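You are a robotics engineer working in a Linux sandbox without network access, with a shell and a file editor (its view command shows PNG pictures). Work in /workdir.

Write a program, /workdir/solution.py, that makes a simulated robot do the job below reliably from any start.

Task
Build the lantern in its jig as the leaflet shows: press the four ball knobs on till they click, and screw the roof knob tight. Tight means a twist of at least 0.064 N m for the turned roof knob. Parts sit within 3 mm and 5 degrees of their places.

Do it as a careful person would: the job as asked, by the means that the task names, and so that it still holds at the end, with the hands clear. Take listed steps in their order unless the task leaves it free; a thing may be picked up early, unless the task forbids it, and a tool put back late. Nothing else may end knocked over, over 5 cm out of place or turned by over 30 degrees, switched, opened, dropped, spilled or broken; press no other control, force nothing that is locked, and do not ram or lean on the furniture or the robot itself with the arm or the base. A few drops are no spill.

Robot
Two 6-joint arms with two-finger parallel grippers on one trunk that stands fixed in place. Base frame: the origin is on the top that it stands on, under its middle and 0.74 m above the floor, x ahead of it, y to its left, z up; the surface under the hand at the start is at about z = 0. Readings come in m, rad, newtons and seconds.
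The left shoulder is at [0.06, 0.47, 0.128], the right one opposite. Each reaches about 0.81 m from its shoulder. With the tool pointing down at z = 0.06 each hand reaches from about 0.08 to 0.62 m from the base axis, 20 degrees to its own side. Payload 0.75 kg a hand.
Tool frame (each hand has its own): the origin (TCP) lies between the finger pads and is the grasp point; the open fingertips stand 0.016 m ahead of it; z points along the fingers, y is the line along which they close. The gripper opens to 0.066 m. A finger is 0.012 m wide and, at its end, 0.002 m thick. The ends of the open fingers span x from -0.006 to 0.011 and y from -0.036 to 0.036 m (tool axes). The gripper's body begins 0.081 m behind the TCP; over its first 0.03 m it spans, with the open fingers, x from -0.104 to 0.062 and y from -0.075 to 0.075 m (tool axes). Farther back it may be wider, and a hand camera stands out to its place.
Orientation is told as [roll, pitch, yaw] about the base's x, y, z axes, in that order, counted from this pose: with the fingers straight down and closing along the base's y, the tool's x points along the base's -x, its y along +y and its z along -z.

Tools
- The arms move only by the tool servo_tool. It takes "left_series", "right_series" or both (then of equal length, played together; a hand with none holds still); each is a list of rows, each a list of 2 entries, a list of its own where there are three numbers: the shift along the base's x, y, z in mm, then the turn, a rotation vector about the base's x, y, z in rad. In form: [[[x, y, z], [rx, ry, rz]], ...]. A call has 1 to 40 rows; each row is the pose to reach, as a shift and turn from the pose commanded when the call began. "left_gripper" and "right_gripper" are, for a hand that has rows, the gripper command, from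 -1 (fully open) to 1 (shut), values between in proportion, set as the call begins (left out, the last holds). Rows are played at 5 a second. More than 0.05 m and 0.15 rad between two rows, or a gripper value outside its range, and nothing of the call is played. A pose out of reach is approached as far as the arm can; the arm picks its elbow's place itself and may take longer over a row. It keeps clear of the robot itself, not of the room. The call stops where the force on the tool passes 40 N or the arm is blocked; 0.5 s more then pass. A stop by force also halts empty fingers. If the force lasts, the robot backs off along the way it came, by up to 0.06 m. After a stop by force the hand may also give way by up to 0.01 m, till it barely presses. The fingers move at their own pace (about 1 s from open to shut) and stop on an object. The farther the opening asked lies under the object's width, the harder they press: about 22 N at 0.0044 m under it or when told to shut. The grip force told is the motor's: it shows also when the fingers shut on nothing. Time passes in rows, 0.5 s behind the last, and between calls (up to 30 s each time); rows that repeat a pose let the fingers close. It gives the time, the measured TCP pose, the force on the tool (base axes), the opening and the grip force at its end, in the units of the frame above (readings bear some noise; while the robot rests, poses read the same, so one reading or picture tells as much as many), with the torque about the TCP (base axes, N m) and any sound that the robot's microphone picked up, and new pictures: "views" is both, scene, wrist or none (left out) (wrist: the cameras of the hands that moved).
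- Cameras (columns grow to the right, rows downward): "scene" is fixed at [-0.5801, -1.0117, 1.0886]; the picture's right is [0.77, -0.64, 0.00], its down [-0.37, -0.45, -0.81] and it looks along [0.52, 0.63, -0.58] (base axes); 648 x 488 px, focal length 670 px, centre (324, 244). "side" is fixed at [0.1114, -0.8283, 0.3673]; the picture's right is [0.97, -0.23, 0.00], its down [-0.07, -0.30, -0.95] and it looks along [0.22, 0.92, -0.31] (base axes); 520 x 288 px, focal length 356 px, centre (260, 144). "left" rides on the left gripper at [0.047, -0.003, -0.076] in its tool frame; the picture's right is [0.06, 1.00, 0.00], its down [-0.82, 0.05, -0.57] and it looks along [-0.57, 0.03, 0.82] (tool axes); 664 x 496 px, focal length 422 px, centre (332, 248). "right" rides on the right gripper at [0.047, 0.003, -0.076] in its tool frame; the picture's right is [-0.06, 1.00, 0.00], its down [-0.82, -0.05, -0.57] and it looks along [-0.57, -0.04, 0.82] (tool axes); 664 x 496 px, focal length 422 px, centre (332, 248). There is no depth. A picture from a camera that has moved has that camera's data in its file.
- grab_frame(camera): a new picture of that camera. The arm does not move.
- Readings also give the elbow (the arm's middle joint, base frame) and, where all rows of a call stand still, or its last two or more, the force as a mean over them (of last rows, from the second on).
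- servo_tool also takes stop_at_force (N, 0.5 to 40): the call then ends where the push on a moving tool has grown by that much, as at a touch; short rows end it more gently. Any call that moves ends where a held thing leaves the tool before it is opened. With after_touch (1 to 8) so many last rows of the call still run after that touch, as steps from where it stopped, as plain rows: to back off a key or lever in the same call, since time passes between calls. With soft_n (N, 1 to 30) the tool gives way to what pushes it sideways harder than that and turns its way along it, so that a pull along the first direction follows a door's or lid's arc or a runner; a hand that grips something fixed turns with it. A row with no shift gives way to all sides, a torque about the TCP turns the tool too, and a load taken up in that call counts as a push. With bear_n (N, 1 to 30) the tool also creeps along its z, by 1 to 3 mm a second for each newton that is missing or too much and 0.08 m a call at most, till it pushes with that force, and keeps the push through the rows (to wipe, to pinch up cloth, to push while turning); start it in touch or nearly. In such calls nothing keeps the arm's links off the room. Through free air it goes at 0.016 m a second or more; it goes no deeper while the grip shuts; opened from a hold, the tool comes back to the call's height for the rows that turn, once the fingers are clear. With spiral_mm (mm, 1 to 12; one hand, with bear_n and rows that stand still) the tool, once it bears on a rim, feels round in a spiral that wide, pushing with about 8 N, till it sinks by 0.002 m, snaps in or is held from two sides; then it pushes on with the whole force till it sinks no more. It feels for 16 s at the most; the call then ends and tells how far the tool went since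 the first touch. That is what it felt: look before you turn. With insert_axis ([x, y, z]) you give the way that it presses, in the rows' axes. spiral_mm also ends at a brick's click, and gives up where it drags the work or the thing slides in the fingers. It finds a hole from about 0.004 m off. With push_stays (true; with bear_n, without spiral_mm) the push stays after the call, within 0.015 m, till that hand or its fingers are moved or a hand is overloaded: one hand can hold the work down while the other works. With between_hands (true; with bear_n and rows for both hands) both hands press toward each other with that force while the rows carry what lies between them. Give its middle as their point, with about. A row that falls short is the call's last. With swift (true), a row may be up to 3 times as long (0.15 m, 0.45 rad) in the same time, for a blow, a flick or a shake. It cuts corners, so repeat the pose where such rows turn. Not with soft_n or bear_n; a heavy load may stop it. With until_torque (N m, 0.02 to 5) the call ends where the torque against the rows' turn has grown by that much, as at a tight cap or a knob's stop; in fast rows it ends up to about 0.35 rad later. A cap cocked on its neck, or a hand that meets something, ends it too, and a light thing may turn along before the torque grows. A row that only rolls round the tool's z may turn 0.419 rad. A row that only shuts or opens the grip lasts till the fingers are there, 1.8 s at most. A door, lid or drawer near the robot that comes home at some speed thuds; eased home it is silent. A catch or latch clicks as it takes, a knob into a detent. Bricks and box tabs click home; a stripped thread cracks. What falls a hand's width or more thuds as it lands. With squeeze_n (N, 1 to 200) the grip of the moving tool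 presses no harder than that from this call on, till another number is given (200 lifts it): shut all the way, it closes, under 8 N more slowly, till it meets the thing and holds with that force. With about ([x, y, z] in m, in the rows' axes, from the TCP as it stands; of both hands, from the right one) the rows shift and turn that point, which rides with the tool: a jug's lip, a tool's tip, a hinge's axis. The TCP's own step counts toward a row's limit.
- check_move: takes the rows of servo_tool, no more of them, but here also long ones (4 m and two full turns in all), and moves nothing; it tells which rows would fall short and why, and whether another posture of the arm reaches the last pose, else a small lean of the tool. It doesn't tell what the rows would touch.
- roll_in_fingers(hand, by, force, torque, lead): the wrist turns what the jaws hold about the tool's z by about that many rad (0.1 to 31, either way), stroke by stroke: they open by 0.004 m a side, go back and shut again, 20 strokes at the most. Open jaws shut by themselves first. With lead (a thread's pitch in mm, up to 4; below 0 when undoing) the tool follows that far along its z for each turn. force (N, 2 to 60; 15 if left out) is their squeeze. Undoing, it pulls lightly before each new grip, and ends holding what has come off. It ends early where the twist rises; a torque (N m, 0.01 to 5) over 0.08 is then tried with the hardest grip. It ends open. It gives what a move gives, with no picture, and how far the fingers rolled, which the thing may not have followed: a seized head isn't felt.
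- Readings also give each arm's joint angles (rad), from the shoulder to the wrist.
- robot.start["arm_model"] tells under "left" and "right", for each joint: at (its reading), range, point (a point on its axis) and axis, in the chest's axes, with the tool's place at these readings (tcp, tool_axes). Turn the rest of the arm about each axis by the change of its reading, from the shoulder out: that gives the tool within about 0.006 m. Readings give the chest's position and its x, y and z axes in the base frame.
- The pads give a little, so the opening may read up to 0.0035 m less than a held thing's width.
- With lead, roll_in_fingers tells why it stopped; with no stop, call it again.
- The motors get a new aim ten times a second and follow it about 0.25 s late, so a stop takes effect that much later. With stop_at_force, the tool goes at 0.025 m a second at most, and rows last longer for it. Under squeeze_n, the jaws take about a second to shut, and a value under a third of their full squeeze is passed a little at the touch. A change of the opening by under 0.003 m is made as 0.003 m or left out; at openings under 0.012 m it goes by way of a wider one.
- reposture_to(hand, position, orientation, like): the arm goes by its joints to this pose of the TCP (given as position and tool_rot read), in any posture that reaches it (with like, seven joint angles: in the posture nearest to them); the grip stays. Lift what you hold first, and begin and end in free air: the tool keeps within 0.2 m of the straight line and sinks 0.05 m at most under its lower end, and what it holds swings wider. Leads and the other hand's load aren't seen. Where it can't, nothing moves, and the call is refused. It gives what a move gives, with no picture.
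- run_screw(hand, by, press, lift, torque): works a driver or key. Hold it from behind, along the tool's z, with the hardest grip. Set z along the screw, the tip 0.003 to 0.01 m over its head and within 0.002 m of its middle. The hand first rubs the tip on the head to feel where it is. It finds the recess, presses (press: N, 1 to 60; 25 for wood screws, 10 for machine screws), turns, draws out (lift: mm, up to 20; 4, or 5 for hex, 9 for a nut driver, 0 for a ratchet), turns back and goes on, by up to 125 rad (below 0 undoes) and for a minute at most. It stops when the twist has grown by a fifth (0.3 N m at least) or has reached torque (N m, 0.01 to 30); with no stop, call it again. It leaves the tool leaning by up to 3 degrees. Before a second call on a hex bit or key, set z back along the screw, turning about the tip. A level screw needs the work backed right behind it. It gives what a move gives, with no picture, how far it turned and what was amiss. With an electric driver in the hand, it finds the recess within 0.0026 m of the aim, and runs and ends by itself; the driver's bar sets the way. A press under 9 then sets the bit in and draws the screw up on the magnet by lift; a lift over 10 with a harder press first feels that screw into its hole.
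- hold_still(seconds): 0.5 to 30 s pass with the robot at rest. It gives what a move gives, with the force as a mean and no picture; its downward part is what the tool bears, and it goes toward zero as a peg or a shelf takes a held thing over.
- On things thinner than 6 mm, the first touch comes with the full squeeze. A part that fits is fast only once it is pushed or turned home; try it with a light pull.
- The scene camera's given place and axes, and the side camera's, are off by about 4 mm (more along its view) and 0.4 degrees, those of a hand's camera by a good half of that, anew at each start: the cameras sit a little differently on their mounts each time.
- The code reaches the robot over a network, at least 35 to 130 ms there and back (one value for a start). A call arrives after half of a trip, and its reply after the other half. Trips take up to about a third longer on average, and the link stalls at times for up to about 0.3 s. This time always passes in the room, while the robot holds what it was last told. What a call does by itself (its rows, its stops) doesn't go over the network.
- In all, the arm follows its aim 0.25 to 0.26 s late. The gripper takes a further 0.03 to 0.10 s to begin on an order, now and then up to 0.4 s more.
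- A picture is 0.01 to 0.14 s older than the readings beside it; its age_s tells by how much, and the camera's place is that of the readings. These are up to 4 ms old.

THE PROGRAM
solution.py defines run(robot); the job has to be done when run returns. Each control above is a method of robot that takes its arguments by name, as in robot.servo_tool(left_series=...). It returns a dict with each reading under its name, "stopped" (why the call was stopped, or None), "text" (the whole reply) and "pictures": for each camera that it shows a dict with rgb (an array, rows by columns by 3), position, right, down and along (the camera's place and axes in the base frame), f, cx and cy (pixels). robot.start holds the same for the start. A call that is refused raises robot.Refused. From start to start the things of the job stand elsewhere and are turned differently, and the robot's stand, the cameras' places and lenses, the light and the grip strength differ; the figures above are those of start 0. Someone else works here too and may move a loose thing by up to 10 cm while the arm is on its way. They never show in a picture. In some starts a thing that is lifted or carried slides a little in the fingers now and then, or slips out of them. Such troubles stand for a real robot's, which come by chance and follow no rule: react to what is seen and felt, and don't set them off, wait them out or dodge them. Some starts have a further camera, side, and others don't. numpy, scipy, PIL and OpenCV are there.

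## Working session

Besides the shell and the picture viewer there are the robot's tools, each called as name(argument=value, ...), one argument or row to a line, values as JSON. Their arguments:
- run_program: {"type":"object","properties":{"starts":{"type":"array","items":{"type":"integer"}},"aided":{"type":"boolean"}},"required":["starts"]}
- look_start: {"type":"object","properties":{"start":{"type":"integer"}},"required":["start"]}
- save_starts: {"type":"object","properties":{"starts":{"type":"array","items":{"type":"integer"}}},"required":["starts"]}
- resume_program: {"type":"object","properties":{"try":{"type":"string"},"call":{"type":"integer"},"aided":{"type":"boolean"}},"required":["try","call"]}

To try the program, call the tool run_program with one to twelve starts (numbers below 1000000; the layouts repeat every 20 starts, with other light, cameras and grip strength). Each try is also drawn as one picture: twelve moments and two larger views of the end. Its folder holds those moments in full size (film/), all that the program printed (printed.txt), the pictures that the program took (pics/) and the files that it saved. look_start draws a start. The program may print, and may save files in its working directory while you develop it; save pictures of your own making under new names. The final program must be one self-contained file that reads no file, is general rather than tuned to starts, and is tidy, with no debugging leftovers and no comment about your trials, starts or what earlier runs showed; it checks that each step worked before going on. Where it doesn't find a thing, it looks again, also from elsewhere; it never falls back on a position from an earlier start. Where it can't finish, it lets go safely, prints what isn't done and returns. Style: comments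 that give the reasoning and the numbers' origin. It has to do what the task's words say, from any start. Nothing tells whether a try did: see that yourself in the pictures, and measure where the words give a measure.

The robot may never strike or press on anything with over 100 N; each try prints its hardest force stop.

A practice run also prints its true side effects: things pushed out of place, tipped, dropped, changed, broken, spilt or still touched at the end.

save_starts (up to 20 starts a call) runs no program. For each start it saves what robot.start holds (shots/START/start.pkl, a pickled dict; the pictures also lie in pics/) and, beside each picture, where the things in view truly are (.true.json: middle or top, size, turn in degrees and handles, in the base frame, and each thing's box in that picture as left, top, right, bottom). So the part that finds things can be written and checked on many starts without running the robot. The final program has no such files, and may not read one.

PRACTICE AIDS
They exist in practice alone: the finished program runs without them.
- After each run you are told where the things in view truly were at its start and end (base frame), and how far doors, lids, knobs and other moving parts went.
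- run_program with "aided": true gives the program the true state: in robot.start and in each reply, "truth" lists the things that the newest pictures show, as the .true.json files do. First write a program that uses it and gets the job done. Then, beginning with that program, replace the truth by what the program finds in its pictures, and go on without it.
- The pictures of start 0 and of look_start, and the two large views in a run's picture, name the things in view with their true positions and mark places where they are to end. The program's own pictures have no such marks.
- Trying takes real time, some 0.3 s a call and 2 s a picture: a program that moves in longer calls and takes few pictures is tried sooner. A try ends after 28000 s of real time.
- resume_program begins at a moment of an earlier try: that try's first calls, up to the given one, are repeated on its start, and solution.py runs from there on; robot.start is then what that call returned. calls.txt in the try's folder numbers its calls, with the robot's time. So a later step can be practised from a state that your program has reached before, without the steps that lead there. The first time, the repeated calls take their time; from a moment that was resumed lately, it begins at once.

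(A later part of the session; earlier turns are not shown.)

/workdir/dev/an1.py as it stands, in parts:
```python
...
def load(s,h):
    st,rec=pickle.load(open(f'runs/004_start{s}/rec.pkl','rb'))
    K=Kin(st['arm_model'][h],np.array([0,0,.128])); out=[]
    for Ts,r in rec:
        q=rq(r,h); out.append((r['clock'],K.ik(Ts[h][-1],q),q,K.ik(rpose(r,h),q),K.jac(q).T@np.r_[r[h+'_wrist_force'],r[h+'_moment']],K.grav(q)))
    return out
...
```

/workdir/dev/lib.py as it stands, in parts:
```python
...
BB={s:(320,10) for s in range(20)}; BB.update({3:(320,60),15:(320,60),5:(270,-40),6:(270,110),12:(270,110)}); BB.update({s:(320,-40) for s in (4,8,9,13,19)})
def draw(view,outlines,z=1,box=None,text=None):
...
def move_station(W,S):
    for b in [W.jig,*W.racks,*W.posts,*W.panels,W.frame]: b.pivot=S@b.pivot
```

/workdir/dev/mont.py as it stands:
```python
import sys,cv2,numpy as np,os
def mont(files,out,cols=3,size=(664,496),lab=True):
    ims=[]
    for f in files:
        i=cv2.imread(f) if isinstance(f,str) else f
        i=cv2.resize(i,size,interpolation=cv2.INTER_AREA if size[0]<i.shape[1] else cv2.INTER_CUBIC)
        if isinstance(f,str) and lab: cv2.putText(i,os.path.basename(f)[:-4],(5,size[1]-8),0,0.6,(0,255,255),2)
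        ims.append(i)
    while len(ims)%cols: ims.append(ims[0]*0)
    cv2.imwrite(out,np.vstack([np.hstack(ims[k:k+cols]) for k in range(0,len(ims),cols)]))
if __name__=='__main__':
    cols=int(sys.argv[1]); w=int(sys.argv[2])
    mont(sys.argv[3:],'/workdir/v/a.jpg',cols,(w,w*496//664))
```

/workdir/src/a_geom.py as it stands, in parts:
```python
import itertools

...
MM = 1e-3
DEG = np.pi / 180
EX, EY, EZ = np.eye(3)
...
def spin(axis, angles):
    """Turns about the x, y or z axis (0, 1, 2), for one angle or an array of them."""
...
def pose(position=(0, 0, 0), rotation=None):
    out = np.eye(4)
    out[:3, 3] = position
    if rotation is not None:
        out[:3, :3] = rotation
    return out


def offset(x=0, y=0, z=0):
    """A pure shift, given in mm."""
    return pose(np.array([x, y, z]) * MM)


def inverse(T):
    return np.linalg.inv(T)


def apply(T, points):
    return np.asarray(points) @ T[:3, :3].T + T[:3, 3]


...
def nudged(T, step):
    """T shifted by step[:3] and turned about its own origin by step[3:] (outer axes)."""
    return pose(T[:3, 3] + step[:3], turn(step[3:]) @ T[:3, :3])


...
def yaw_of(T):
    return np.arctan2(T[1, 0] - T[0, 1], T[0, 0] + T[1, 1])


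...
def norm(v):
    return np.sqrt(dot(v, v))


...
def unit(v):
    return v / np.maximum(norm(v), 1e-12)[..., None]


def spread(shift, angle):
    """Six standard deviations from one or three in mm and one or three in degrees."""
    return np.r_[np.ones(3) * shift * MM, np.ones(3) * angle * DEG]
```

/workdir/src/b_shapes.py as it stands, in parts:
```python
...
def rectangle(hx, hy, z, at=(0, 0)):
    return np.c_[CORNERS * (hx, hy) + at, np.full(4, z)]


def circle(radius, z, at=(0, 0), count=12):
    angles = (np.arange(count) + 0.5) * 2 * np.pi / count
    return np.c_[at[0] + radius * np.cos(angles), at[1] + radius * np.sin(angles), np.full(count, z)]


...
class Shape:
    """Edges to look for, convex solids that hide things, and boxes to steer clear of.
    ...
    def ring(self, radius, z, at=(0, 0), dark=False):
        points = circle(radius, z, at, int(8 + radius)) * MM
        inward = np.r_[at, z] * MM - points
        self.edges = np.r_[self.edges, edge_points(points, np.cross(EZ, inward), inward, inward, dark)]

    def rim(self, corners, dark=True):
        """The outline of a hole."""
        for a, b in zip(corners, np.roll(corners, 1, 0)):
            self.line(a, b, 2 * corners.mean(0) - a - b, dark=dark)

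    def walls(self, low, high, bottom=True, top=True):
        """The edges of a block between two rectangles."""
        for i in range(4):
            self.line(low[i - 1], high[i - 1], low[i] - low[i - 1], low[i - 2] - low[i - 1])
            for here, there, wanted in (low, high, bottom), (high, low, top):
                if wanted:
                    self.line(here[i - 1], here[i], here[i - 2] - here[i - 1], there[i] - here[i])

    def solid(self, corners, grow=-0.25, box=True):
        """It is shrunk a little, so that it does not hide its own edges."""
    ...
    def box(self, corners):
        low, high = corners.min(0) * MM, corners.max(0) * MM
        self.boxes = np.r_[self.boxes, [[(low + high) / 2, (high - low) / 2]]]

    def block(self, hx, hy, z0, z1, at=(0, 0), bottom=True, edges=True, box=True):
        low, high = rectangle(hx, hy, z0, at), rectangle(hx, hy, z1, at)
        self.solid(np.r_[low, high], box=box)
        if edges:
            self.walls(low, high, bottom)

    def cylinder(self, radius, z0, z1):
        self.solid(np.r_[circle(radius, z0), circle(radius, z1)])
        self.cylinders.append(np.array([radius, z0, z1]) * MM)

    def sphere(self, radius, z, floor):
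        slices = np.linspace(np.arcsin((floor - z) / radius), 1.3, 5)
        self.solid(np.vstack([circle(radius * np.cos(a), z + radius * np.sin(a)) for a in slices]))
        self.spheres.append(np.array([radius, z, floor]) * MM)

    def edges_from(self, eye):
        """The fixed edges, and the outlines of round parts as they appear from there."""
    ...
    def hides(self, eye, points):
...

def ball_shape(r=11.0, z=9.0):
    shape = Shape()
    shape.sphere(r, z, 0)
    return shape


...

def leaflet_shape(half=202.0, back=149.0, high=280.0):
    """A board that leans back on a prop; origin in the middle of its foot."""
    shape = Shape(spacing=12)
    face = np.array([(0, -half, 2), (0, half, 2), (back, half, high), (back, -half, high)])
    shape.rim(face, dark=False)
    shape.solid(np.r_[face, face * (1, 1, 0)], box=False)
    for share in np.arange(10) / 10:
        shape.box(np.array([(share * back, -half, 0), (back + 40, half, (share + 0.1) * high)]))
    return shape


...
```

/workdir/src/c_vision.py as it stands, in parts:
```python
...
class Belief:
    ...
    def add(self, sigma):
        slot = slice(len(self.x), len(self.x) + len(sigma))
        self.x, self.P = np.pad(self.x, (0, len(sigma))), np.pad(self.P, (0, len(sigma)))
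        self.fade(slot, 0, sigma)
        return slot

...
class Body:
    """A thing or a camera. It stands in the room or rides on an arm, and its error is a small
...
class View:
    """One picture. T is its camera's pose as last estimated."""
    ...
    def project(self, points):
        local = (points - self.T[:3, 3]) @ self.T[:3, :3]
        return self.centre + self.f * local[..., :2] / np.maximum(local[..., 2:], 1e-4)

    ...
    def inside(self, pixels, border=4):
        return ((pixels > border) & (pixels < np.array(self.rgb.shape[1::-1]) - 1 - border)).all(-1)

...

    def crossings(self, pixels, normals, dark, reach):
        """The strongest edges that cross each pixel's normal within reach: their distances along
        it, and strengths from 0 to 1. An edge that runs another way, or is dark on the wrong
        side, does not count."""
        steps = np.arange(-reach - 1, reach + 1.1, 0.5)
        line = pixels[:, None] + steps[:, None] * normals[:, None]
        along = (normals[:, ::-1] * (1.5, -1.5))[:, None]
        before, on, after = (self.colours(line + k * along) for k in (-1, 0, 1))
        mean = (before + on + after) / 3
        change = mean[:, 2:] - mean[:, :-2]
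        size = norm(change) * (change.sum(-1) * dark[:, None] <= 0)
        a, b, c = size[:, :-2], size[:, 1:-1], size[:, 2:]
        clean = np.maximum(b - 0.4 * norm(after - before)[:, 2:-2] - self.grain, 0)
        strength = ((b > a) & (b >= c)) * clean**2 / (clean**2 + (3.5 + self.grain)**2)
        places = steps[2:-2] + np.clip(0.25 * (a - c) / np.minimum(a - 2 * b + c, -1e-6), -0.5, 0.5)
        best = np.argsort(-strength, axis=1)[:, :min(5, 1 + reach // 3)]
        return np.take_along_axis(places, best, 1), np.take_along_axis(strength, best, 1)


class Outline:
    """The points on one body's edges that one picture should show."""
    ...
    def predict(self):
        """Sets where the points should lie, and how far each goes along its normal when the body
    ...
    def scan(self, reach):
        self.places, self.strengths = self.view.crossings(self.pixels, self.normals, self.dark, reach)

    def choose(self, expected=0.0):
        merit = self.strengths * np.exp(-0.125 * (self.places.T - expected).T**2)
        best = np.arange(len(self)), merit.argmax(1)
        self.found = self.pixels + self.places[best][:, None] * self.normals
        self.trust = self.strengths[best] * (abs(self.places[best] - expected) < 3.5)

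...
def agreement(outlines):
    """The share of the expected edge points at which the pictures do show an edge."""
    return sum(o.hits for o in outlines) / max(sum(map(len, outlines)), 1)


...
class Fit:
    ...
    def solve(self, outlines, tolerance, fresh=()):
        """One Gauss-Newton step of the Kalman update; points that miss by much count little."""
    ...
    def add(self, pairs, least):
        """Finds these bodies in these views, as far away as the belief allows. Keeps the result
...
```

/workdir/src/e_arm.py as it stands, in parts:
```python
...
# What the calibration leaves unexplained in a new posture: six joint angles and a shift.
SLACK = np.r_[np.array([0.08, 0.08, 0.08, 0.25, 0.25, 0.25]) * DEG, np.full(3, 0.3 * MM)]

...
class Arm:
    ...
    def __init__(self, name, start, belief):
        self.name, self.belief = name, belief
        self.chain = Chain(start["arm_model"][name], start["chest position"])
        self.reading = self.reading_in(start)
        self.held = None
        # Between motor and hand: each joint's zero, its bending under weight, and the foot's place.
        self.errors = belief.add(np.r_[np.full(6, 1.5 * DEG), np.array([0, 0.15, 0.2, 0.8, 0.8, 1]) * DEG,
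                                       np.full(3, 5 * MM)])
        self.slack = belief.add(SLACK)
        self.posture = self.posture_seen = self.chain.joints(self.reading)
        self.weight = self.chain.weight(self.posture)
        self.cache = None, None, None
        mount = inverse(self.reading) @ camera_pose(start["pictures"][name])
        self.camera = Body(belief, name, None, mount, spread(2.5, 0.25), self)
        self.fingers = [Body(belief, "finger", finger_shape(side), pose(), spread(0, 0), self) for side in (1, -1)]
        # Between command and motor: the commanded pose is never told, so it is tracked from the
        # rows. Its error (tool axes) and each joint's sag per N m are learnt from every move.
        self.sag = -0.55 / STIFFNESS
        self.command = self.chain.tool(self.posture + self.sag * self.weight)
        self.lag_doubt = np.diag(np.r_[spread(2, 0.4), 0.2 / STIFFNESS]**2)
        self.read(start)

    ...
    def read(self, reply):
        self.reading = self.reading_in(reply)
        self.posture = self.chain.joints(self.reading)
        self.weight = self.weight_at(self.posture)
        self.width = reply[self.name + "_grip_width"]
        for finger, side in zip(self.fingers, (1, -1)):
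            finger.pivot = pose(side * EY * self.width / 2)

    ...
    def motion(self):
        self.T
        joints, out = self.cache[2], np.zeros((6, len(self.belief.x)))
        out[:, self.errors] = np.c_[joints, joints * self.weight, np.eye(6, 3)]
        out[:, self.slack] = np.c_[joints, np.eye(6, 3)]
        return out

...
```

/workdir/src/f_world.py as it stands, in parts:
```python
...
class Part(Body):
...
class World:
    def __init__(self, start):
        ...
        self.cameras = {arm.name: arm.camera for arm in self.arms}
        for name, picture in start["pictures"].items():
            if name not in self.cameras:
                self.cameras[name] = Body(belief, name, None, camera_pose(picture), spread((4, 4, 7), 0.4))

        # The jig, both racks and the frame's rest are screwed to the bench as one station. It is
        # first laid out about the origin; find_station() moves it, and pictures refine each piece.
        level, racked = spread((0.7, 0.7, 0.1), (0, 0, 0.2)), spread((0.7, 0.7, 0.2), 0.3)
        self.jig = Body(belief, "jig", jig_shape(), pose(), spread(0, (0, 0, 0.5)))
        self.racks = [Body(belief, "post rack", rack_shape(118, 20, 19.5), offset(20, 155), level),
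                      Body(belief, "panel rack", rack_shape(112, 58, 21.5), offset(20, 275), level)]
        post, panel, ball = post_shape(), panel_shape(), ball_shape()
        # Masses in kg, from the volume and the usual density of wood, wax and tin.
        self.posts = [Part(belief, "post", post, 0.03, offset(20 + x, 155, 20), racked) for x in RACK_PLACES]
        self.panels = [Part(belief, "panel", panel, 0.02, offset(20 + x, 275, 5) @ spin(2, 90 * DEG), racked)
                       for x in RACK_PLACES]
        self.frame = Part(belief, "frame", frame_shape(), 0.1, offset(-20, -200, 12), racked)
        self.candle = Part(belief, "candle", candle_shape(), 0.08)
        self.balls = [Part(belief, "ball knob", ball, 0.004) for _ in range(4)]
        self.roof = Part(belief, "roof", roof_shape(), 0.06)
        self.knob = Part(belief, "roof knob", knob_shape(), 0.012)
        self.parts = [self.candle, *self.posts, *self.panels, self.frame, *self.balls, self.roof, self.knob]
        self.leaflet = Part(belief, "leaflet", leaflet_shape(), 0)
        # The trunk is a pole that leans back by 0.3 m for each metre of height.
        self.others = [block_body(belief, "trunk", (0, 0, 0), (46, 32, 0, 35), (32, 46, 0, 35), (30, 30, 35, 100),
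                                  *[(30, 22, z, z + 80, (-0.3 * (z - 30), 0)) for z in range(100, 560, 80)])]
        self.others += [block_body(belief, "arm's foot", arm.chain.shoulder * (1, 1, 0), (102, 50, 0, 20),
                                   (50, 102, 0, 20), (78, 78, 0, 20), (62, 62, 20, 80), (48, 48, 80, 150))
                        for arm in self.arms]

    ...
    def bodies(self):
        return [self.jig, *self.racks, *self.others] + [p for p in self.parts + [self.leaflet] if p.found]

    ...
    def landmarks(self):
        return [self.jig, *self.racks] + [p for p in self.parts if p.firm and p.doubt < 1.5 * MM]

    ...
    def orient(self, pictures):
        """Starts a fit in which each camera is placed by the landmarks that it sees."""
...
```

View /workdir/v/a.jpg

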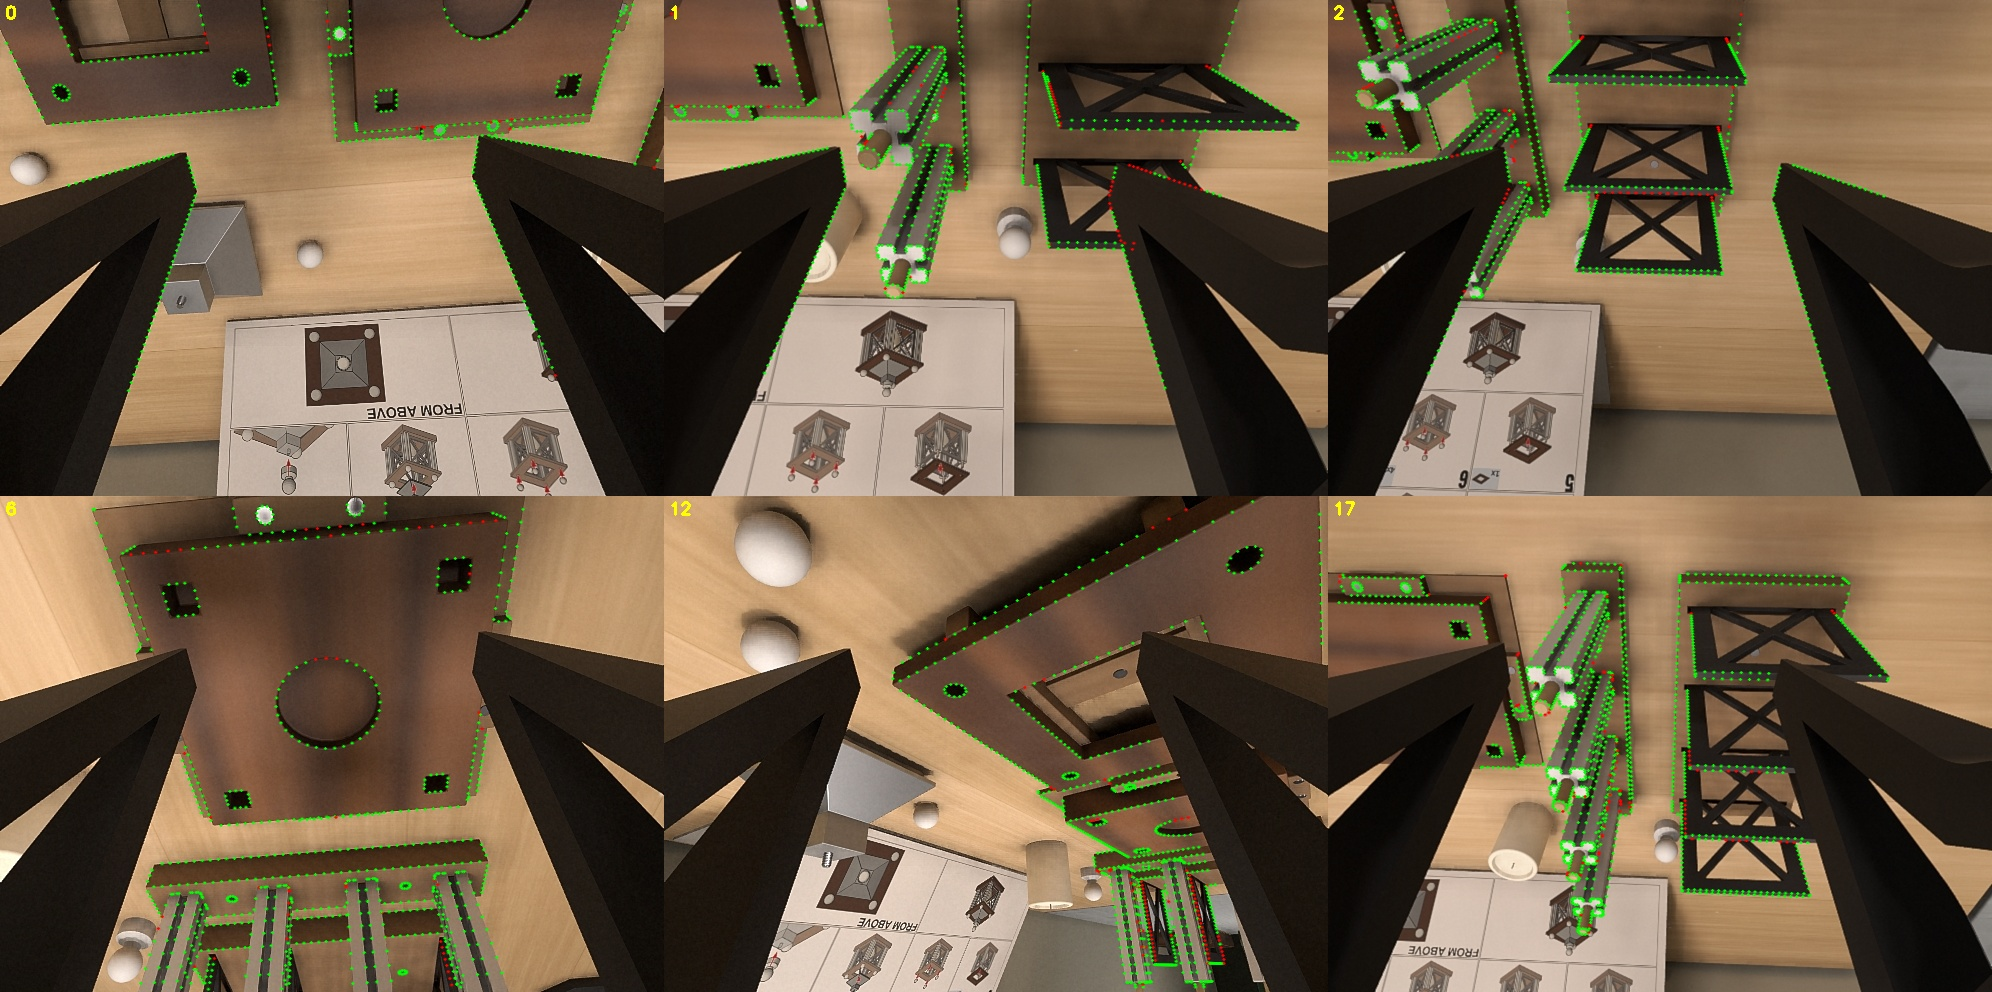

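```bash
cd /workdir; cat >> dev/lib.py <<'E'
def fit_dims(make,names,groups,hid,init=None,reaches=(6,5,4,3,3,2,2),free=(0,1,5),quiet=False):
    """groups: list of (T0,[views]); fits keyword dims of make() and each group's pose."""
    import inspect
    P={k:v.default for k,v in inspect.signature(make).parameters.items()}; P.update(init or {})
    bel=groups[0][1][0].camera.belief; bodies=[Body(bel,'x',make(**P),T,spread(0,0)) for T,_ in groups]; nf=len(free)
    for reach in reaches:
        A=[];Y=[];Wt=[];outs=[]; sh=make(**P); alts=[make(**{**P,k:P[k]+1e-3}) for k in names]
        for gi,(b,(_,views)) in enumerate(zip(bodies,groups)):
            b.shape=sh; back=inverse(b.T)
            for v in views:
                o=Outline(v,b,lambda e,p,a,s:hid(v)(e,p,a,s)|sh.hides(apply(back,e),apply(back,p)))
                if len(o)<4: continue
                o.predict(); o.scan(reach); o.choose(); outs.append(o)
                eye=apply(back,v.T[:3,3]); E=sh.edges_from(eye)[:,0]; idx=norm(E[None]-o.points[:,None]).argmin(1)
                J=np.zeros((len(o),len(names)+nf*len(groups)))
                for j,a in enumerate(alts):
                    E2=a.edges_from(eye)[:,0]; i2=idx if len(E2)==len(E) else norm(E2[None]-o.points[:,None]).argmin(1)
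                    J[:,j]=np.clip(dot(v.project(apply(b.T,E2[i2]))-o.pixels,o.normals)/1e-3,-20,20)
                for j,f in enumerate(free): J[:,len(names)+nf*gi+j]=dot(v.project(apply(nudged(b.T,np.eye(6)[f]*spread(1,1)*1e-3),o.points))-o.pixels,o.normals)/1e-3
                A.append(J);Y.append(o.misses);Wt.append(o.trust/(1+(o.misses/(reach/3))**2)**2)
        A=np.vstack(A);Y=np.concatenate(Y);Wt=np.concatenate(Wt); C=np.linalg.inv(A.T*Wt@A+np.eye(A.shape[1])*.3); d=C@(A.T@(Wt*Y))
        for j,k in enumerate(names): P[k]+=d[j]
        for gi,b in enumerate(bodies):
            s=np.zeros(6); s[list(free)]=d[len(names)+nf*gi:][:nf]; b.put(nudged(b.T,s*spread(1,1)),spread(0,0))
    print(make.__name__,{k:'%.2f(%.2f)'%(P[k],C[j,j]**.5*.5) for j,k in enumerate(names)},'agree %.2f'%agreement(outs),'' if quiet else [b.T[:3,3]/MM for b in bodies])
    return outs
def crops(outs,size=400):
    ims=[]
    for o in outs:
        c=(o.pixels.min(0)+o.pixels.max(0))/2; r=int(np.ptp(o.pixels,axis=0).max()*.6+6)
        ims.append(draw(o.view,[o],size/(2*r),(int(c[0]-r),int(c[1]-r),2*r,2*r)))
    return ims
E
cat > dev/t2.py <<'E'
from lib import *
log=pickle.load(open('runs/003_start0/log.pkl','rb'))
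W=World(log[0][2]); move_station(W,offset(320,10)); VV=pickle.load(open('dev/VV.pkl','rb'))
names='r l l r r r r r r r r r r r r r r l l l l l l l'.split()
V=[View(p,Body(W.belief,n,None,T,spread(0,0))) for (T,p),n in zip(VV,names)]
def hid(v):
    m=np.zeros(v.rgb.shape[:2],np.uint8)
    for p in ([(0,205),(192,147),(203,195),(95,496),(0,496)],[(664,172),(474,129),(466,180),(605,496),(664,496)]) if v.camera.name=='r' else ([(0,182),(181,141),(189,187),(52,496),(0,496)],[(664,220),(448,156),(438,200),(555,496),(664,496)]): cv2.fillPoly(m,[np.int32(p)],1)
    def f(e,p,a,s):
        u=np.int32(v.project(p)); out=m[u[:,1],u[:,0]]>0
        for b in W.landmarks: bk=inverse(b.T); out|=b.shape.hides(apply(bk,e),apply(bk,p))
        return out
    return f
ims=[]
ims+=crops(fit_dims(roof_shape,['half','eaves','neck','ridge','top','stud'],[(offset(496,-200)@spin(2,-1*DEG),[V[i] for i in(0,9,10,12,13,14)])],hid))[-3:]
ims+=crops(fit_dims(knob_shape,['collar','high','r','z'],[(offset(496,222),[V[i] for i in(1,6,7,11,12,17,18)])],hid))[:3]
ims+=crops(fit_dims(candle_shape,['r','h'],[(offset(486,73),[V[i] for i in(12,13,17,18,3)])],hid))[:2]
ims+=crops(fit_dims(ball_shape,['r','z'],[(offset(*p),[V[i] for i in(0,9,10,12,13,14)]) for p in((409,-301),(365,-325),(503,-108))],hid))[1:3]
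ims+=crops(fit_dims(leaflet_shape,['half','back'],[(offset(563,10),[V[i] for i in(0,1,9,12,13,14,17)])],hid,reaches=(12,12,9,9,6,6,3,3,2)))[:2]
mont(ims,'v/a.jpg',4,(400,400))
E
export OMP_NUM_THREADS=1 OPENBLAS_NUM_THREADS=1; python3 dev/t2.py
```

```text
roof_shape {'half': '46.70(0.04)', 'eaves': '9.48(0.06)', 'neck': '15.92(0.02)', 'ridge': '40.69(0.06)', 'top': '60.00(0.05)', 'stud': '2.81(0.06)'} agree 0.78 [array([ 496.63, -199.78,    0.  ])]
knob_shape {'collar': '14.04(0.05)', 'high': '11.79(0.08)', 'r': '12.36(0.04)', 'z': '30.80(0.08)'} agree 0.78 [array([496.14, 222.14,   0.  ])]
candle_shape {'r': '23.99(0.04)', 'h': '65.03(0.07)'} agree 0.83 [array([485.9 ,  73.64,   0.  ])]
ball_shape {'r': '10.83(0.02)', 'z': '9.44(0.07)'} agree 0.68 [array([ 409.56, -300.62,    0.  ]), array([ 365.38, -325.35,    0.  ]), array([ 503.07, -108.17,    0.  ])]
leaflet_shape {'half': '202.50(0.10)', 'back': '146.74(0.84)'} agree 0.35 [array([561.21,  12.08,   0.  ])]
```

View /workdir/v/a.jpg

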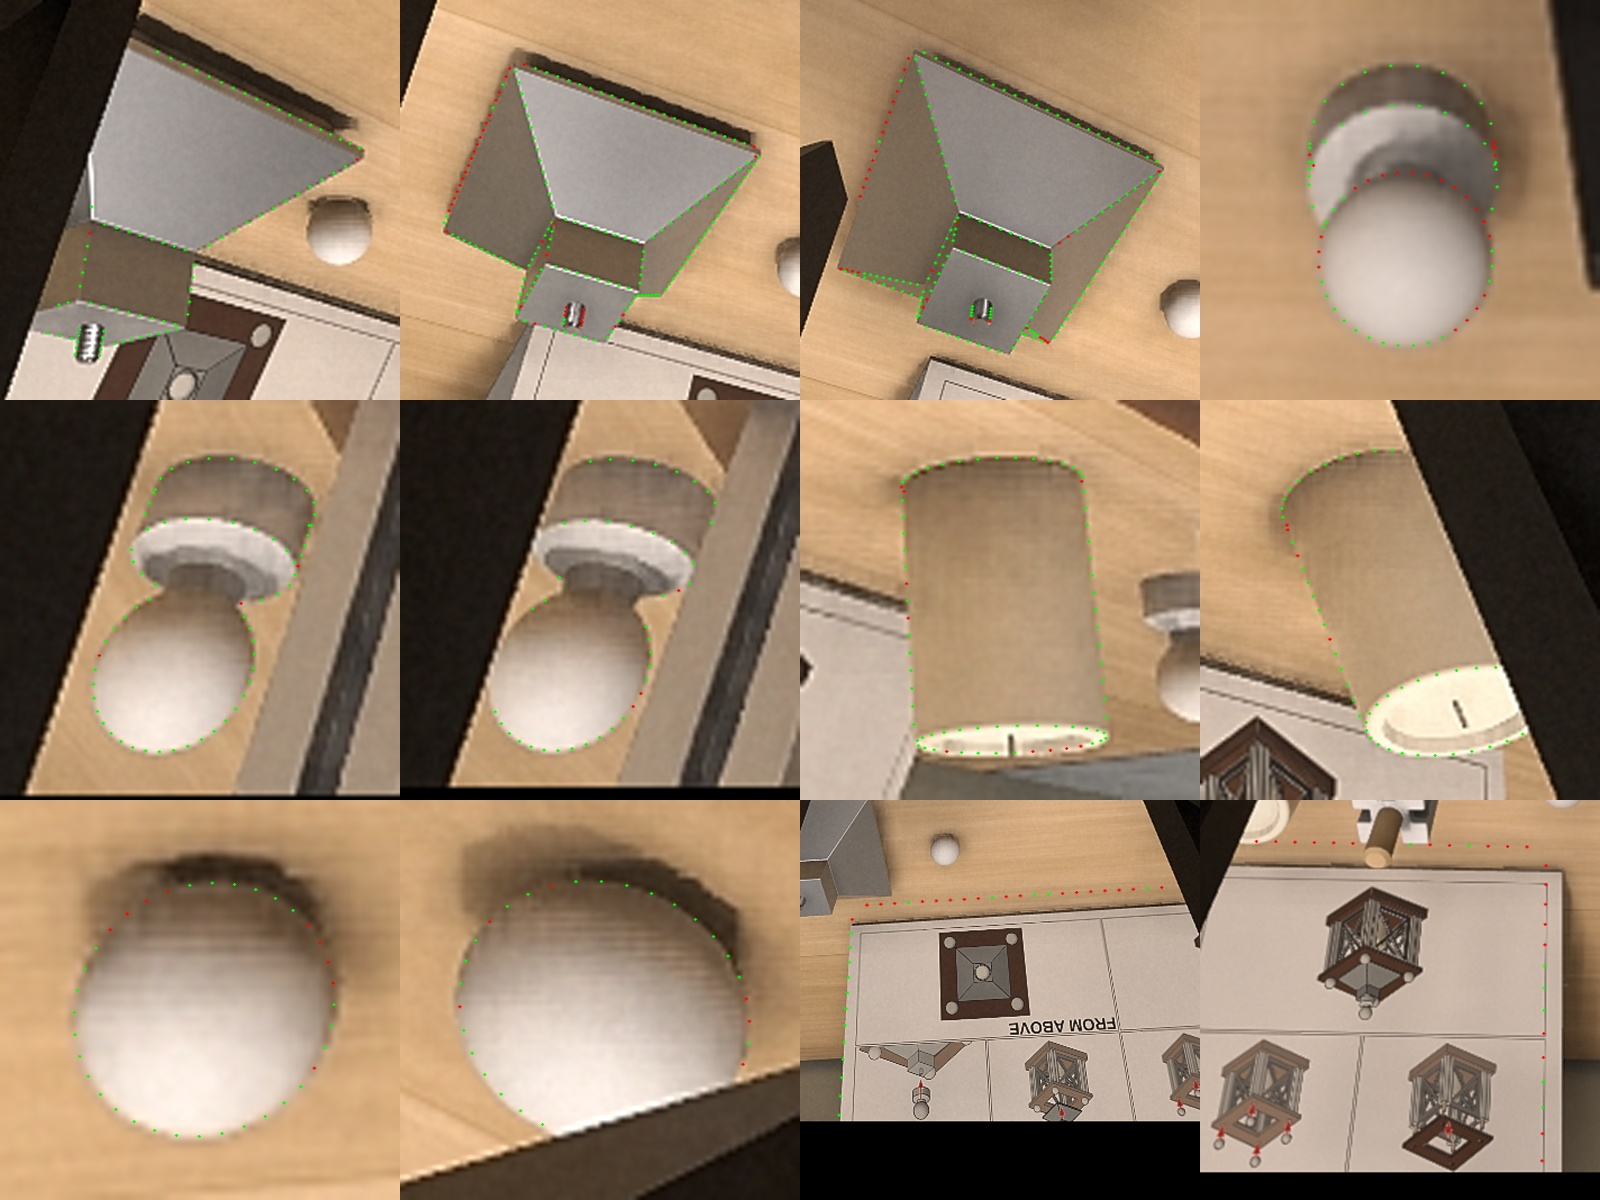

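```bash
cd /workdir; python3 - <<'E'
import re
s=open('src/b_shapes.py').read()
a=s.index('def ball_shape'); b=s.index('def leaflet_shape')
s=s[:a]+'''def ball_shape(r=10.9, z=9.2):
    shape = Shape()
    shape.sphere(r, z, 0)
    return shape


def candle_shape():
    shape = Shape()
    shape.cylinder(24, 0, 65)
    shape.ring(24, 0.5)
    shape.ring(23.7, 65)
    return shape


def roof_shape(half=46.0, lip=8.0, eaves=11.0, neck=15.9, ridge=40.7, top=60.0, stud=2.8, plug=39.0):
    shape = Shape(spacing=4)
    shape.block(plug, plug, 0, lip, edges=False, box=False)
    under, low, high = rectangle(half, half, lip), rectangle(half, half, eaves), rectangle(neck, neck, ridge)
    shape.solid(np.r_[under, low, high], box=False)
    shape.walls(low, high, bottom=False, top=False)
    shape.walls(under, low, top=False)
    shape.rim(low, dark=False)
    shape.rim(high, dark=False)
    for share in np.arange(3) / 3:
        shape.box(np.r_[low + share * (high - low), low + (share + 1 / 3) * (high - low)])
    shape.block(neck, neck, ridge, top, bottom=False)
    shape.cylinder(stud, top, 69)
    return shape


def knob_shape(collar=14.0, high=11.8, r=12.3, z=30.8):
    shape = Shape()
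    shape.cylinder(collar, 0, high)
    shape.ring(collar, 0.3)
    shape.ring(collar, high)
    shape.solid(np.r_[circle(collar, high), circle(6, high + 5)], box=False)
    shape.solid(np.r_[circle(6, high), circle(6, z)], box=False)
    shape.sphere(r, z, z - 9)
    return shape


'''+s[b:]
open('src/b_shapes.py','w').write(s)
s=open('dev/t2.py').read()
a=s.index('ims=[]')
s=s[:a]+'''ims=[]
ims+=crops(fit_dims(roof_shape,['half','lip','eaves','neck','ridge','top','stud'],[(offset(496.4,-200)@spin(2,-1*DEG),[V[i] for i in(0,9,10,12,13,14)])],hid,reaches=(3,3,2,2,2)))[-3:]
G=[(offset(577,14),[V[i] for i in(0,1,9,12,13,14,17)])]
for c in ('scene','side'):
    v=View(log[0][2]['pictures'][c],W.cameras[c]); G[0][1].append(v)
hid2=lambda v:hid(v) if len(v.camera.name)==1 else (lambda e,p,a,s:np.zeros(len(p),bool))
o=crops(fit_dims(leaflet_shape,['half','back','high'],G,hid2,init=dict(half=208.,back=135.),reaches=(12,12,9,9,9,6,6,6,3,3,2))); ims+=o[:1]+o[-2:]
mont(ims,'v/a.jpg',3,(400,400))
'''
open('dev/t2.py','w').write(s)
E
export OMP_NUM_THREADS=1 OPENBLAS_NUM_THREADS=1; python3 dev/t2.py; python3 - <<'E'
import json
for s in range(20):
    T={}
    for c in('scene','side','left','right'):
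        for t in json.load(open(f'/workdir/shots/{s}/pics/000_{c}.true.json'))['things']:
            if t['name'] in('ball knob','tin roof','pillar candle','turned roof knob'): T[(t['name'][:2],round(t['centre'][0]*1000),round(t['centre'][1]*1000))]=1
    print(s,' '.join(f'{n}{x},{y}' for n,x,y in sorted(T)))
E
```

```text
roof_shape {'half': '45.78(0.02)', 'lip': '8.39(0.06)', 'eaves': '11.56(0.05)', 'neck': '15.86(0.02)', 'ridge': '40.55(0.06)', 'top': '60.07(0.05)', 'stud': '2.82(0.06)'} agree 0.84 [array([ 496.54, -199.73,    0.  ])]
leaflet_shape {'half': '210.37(0.06)', 'back': '148.34(0.39)', 'high': '266.28(0.30)'} agree 0.62 [array([578.9 ,  14.24,   0.  ])]
0 ba276,-361 ba365,-325 ba409,-301 ba503,-108 pi486,73 ti496,-200 tu496,222
1 ba161,-220 ba178,-58 ba422,-250 ba443,-54 pi449,-138 ti576,-295 tu122,13
2 ba96,-36 ba175,-314 ba211,33 ba337,-422 pi502,-79 ti481,-262 tu517,66
3 ba119,-180 ba145,-16 ba191,-176 ba408,-285 pi553,396 ti442,-202 tu173,-82
4 ba180,-277 ba190,-467 ba243,-370 ba456,-391 pi384,358 ti473,-263 tu473,-100
5 ba130,-122 ba175,-367 ba385,-202 ba446,-241 pi79,-56 ti517,-341 tu439,-87
6 ba113,-153 ba297,-222 ba307,-284 ba504,54 pi77,150 ti445,-95 tu425,121
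7 ba53,-322 ba289,-310 ba429,-391 ba504,-277 pi598,333 ti454,-159 tu434,-333
8 ba296,-414 ba390,-381 ba421,-289 ba463,-331 pi486,23 ti471,-204 tu186,-163
9 ba229,-376 ba336,-365 ba425,-374 ba467,-244 pi501,-129 ti540,-347 tu168,-92
10 ba156,-288 ba320,-336 ba400,-377 ba490,-98 pi470,47 ti458,-198 tu590,-251
11 ba281,-333 ba370,-326 ba418,-318 ba508,-245 pi539,261 ti453,-154 tu475,96
12 ba113,-44 ba136,32 ba201,-256 ba454,-67 pi374,518 ti385,-278 tu460,117
13 ba89,-262 ba179,-270 ba485,-130 ba520,-258 pi499,48 ti536,-371 tu185,-133
14 ba149,-84 ba498,2 ba528,-134 ba536,-57 pi508,81 ti465,-286 tu483,-78
15 ba183,90 ba273,-376 ba391,-299 ba431,-52 pi507,-34 ti470,-211 tu467,119
16 ba82,-60 ba294,-399 ba383,-315 ba452,56 pi170,90 ti471,-182 tu530,34
17 ba217,-354 ba443,-77 ba452,-17 ba514,-13 pi421,-166 ti506,-284 tu170,-5
18 ba104,-240 ba273,-427 ba342,-316 ba397,-412 pi169,17 ti504,-236 tu471,50
19 ba105,-230 ba108,-341 ba190,-30 ba553,-333 pi474,-50 ti491,-233 tu529,59
```

```bash
cd /workdir; python3 - <<'E'
s=open('src/b_shapes.py').read()
s=s.replace('half=46.0, lip=8.0, eaves=11.0, neck=15.9, ridge=40.7','half=45.8, lip=8.3, eaves=11.5, neck=15.85, ridge=40.6').replace('half=202.0, back=149.0, high=280.0','half=210.0, back=148.0, high=266.0')
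open('src/b_shapes.py','w').write(s)
s=open('src/e_arm.py').read()
s=s.replace('np.array([0.08, 0.08, 0.08, 0.25, 0.25, 0.25]) * DEG, np.full(3, 0.3 * MM)','np.array([0.05, 0.05, 0.05, 0.12, 0.15, 0.12]) * DEG, np.full(3, 0.2 * MM)')
s=s.replace('''np.r_[np.full(6, 1.5 * DEG), np.array([0, 0.15, 0.2, 0.8, 0.8, 1]) * DEG,
                                       np.full(3, 5 * MM)]''','''np.r_[np.array([0.6, 0.6, 0.8, 1.5, 2, 2]) * DEG,
                                       np.array([0, 0.05, 0.08, 0.4, 0.4, 0.5]) * DEG, np.full(3, 5 * MM)]''')
open('src/e_arm.py','w').write(s)
s=open('src/f_world.py').read()
s=s.replace("if p.firm and p.doubt < 1.5 * MM]","if p.firm]").replace("pose(), spread(0, (0, 0, 0.5)))","pose(), spread(0, 0))")
s=s.replace('''Part(belief, "leaflet", leaflet_shape(), 0)''','''Body(belief, "leaflet", leaflet_shape(), offset(255), spread((25, 25, 0), (0, 0, 4)))''')
s=s.replace("return [self.jig, *self.racks, *self.others] + [p for p in self.parts + [self.leaflet] if p.found]","return [self.jig, *self.racks, self.leaflet, *self.others] + [p for p in self.parts if p.found]")
open('src/f_world.py','w').write(s)
s=open('src/c_vision.py').read()
s=s.replace('''    def crossings(self''','''    @functools.cached_property
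    def tones(self):
        """Each pixel against the bench's wood: how much paler (log of blue over red), and how bright.
        Being relative, both are free of the camera's colour cast and exposure."""
        red, green, blue = np.moveaxis(cv2.GaussianBlur(self.smooth, (0, 0), 0.8) + 3, 2, 0)
        pale = np.log(blue / red)
        wood = (pale < -0.33) & (abs(green / red - 0.79) < 0.12) & (green > 40)
        if wood.sum() < 500:
            wood[:] = True
        wood &= green >= np.median(green[wood])
        return pale - np.median(pale[wood]), green / np.median(green[wood])

    def tones_at(self, pixels):
        columns, rows = np.moveaxis(np.clip(pixels.round(), 0, np.array(self.rgb.shape[1::-1]) - 1), -1, 0)
        return [tone[rows.astype(int), columns.astype(int)] for tone in self.tones]

    def on_level(self, pixels, z):
        rays = self.rays(pixels)
        return self.T[:3, 3] + rays * (z - self.T[2, 3]) / np.minimum(rays[..., 2:], -1e-3)

    def crossings(self''')
open('src/c_vision.py','w').write(s)
s=open('src/a_geom.py').read()
s=s.replace('import itertools','import functools\nimport itertools')
open('src/a_geom.py','w').write(s)
E
cat > src/g_find.py <<'E'


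# ---------------------------------------------------------------- finding things

def grid(xs, ys, z):
    return np.stack(np.broadcast_arrays(xs[:, None], ys[None, :], z), -1)


def station_guess(world, views):
    """Where the dark brown tops of jig, racks and frame best match the pictures, seen from above."""
    step = 4 * MM
    cells = grid(np.arange(-0.3, 1.0, step), np.arange(-0.8, 0.8, step), 22 * MM)
    evidence = np.zeros(cells.shape[:2], np.float32)
    for view in views:
        pixels = view.project(cells)
        pale, bright = view.tones_at(pixels)
        steepness = unit(view.T[:3, 3] - cells)[..., 2]
        evidence += view.inside(pixels) * steepness * (pale < 0.2) * np.clip((0.6 - bright) / 0.2, -1, 1)
    span = np.arange(-100, 101) * step
    best = -np.inf, None
    for yaw in np.arange(-44, 45, 2) * DEG:
        spots = grid(span, span, 0)
        tops = np.zeros(spots.shape[:2], np.float32)
        for body in world.jig, world.frame, *world.racks:
            local = apply(inverse(body.T) @ world.jig.T @ spin(2, -yaw), spots)
            for centre, half in body.shape.boxes:
                tops[(abs(local - centre) < half)[..., :2].all(-1)] = 1
        score = cv2.matchTemplate(evidence, tops - cv2.GaussianBlur(tops, (0, 0), 8), cv2.TM_CCORR)
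        if score.max() > best[0]:
            i, j = np.unravel_index(score.argmax(), score.shape)
            best = score.max(), pose(cells[i + 100, j + 100] * (1, 1, 0)) @ spin(2, yaw)
    return best[1]


def place_station(world, T):
    """Moves the station there, with an error that all its pieces share."""
    move = T @ inverse(world.jig.T)
    common = np.c_[np.eye(6, 2) * 8 * MM, np.r_[np.cross(T[:3, 3], EZ), EZ] * 1.5 * DEG]
    shares = np.zeros((len(world.belief.x), 3))
    for body in world.landmarks + [world.leaflet]:
        body.pivot = move @ body.pivot
        shares[body.slot] = np.linalg.solve(body.motion()[:, body.slot], common)
    world.belief.P += shares @ shares.T
E
cat > dev/t3.py <<'E'
from lib import *
ims=[]
for s in range(20):
    st=pickle.load(open(f'shots/{s}/start.pkl','rb')); W=World(st)
    V=[View(st['pictures'][c],W.cameras[c]) for c in('scene','side')]
    t=time.time(); out=''
    for vs in (V,V[:1]):
        T=station_guess(W,vs); out+=' %s %.0f'%((T[:2,3]/MM-BB[s]).round(),yaw_of(T)/DEG)
    place_station(W,T)
    for c in ('scene','left','right'):
        fit=W.orient({c:st['pictures'][c]}); v=fit.views[0]
        l=fit.add([(v,W.leaflet)],.5)
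        out+=' | %d %.2f %s L%.2f'%(sum(map(len,v.marks)),agreement(v.marks),(W.jig.T[:2,3]/MM-BB[s]).round(),agreement(l))
        if c=='scene': ims.append(draw(v,v.marks+l,text=s))
    print(s,out,(W.leaflet.T[:2,3]/MM-BB[s]).round(),'%.1f'%(yaw_of(W.leaflet.T)/DEG),'%.1fs'%(time.time()-t))
mont([ims[i] for i in(3,11,12)],'v/a.jpg',3)
E
export OMP_NUM_THREADS=1 OPENBLAS_NUM_THREADS=1; python3 dev/t3.py
```

```text
0  [-12. -14.] 0 [-12. -14.] 0 | 1336 0.80 [-3. -5.] L0.93 | 691 0.87 [ 1. -7.] L0.98 | 307 0.89 [ 1. -5.] L0.93 [263.  -1.] -0.3 2.7s
1  [  8. -18.] 0 [  8. -18.] 0 | 1603 0.81 [ 5. -6.] L0.38 | 1094 0.88 [-1. -8.] L0.81 | 542 0.86 [-1. -4.] L0.14 [312. -21.] -1.0 3.2s
2  [-8. 10.] -2 [-12.  10.] -2 | 1671 0.85 [-8.  1.] L0.98 | 535 0.88 [-8. -2.] L0.99 | 345 0.83 [-1. -3.] L0.90 [265.  -4.] -0.2 3.0s
3  [ -4. -12.] 0 [ -4. -12.] 0 | 1312 0.78 [-1. -6.] L0.96 | 898 0.88 [-3. -2.] L0.95 | 319 0.87 [-3. -1.] L0.92 [255.  48.] 0.8 3.0s
4  [ -4. -16.] 0 [ -4. -16.] 2 | 1261 0.77 [-4. -8.] L0.98 | 714 0.85 [-3. -6.] L0.98 | 334 0.87 [-1. -5.] L0.92 [264.  -5.] 0.1 2.5s
5  [-6.  4.] 2 [-14.   0.] 0 | 1733 0.80 [-9. -1.] L0.96 | 606 0.88 [-5. -1.] L0.97 | 280 0.88 [-5. -1.] L0.96 [260.   0.] 0.2 2.8s
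6  [-10.  -6.] -2 [-14.  -6.] 0 | 1788 0.84 [-10.  -4.] L0.94 | 357 0.92 [-5. -4.] L0.99 | 0 0.00 [-5. -4.] L0.00 [261.  -4.] 0.1 2.3s
7  [ 0. 18.] 0 [ 0. 18.] 0 | 1552 0.78 [-1. 10.] L0.84 | 682 0.87 [2. 6.] L0.90 | 307 0.92 [0. 7.] L0.89 [253.  15.] -0.3 2.4s
8  [-12. -24.] 0 [-16. -24.] 0 | 1303 0.72 [ -5. -13.] L0.93 | 675 0.85 [ 0. -6.] L0.97 | 235 0.88 [-2. -5.] L0.97 [264.  -5.] 0.1 2.8s
9  [ -4. -24.] 2 [ -8. -24.] 2 | 1251 0.78 [-5. -9.] L0.94 | 737 0.80 [-1. -6.] L0.99 | 204 0.84 [-0. -6.] L0.80 [249.   2.] -0.4 2.8s
10  [-12.  14.] 2 [-12.  14.] 2 | 1591 0.80 [-1. 10.] L0.82 | 764 0.83 [-0.  5.] L0.85 | 243 0.88 [1. 1.] L0.98 [249.  45.] 2.8 2.9s
11  [-4. 14.] -2 [ 0. 14.] 0 | 1393 0.81 [1. 9.] L0.76 | 697 0.81 [1. 4.] L0.48 | 296 0.80 [2. 3.] L0.93 [263. -11.] -0.6 2.3s
12  [ -2. -18.] -2 [ -6. -22.] 0 | 1696 0.81 [ -1. -11.] L0.95 | 636 0.86 [-2. -6.] L0.98 | 0 0.00 [-2. -6.] L0.00 [258. -23.] 0.5 2.4s
13  [-12. -24.] 0 [ -8. -20.] 0 | 1471 0.77 [ -5. -12.] L0.97 | 746 0.87 [-4. -9.] L0.97 | 159 0.87 [-4. -8.] L0.95 [261.  -8.] 0.0 3.0s
14  [ 4. -2.] 0 [ 4. -6.] 0 | 1102 0.82 [ 1. -2.] L0.96 | 572 0.84 [1. 0.] L0.99 | 287 0.86 [ 2. -1.] L0.98 [267.  -1.] -0.2 2.9s
15  [ -4. -16.] 0 [ -4. -16.] 0 | 1297 0.83 [ 2. -7.] L0.53 | 666 0.83 [ 5. -5.] L0.92 | 268 0.87 [ 5. -6.] L0.79 [ 242. -110.] 0.7 3.0s
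16  [-8.  6.] 0 [-8.  6.] 0 | 1806 0.82 [-8.  8.] L0.96 | 268 0.88 [-6.  4.] L0.95 | 355 0.87 [-5.  3.] L0.96 [249. -21.] 0.7 3.0s
17  [ -8. -14.] 2 [ -8. -10.] 2 | 1104 0.71 [-5.  1.] L0.94 | 828 0.85 [-5. -2.] L0.99 | 378 0.87 [-3. -1.] L0.88 [231.  26.] -0.3 3.1s
18  [-4. -2.] 0 [-4. -2.] 2 | 1647 0.81 [-0. -1.] L0.94 | 658 0.85 [-0. -0.] L0.97 | 321 0.89 [0. 1.] L0.96 [265.   1.] -0.1 3.0s
19  [-8. -4.] 0 [-4. -4.] 0 | 1584 0.80 [ 2. -2.] L0.73 | 831 0.86 [0. 0.] L0.89 | 685 0.85 [-0.  2.] L0.86 [265.   3.] 0.4 3.3s
```

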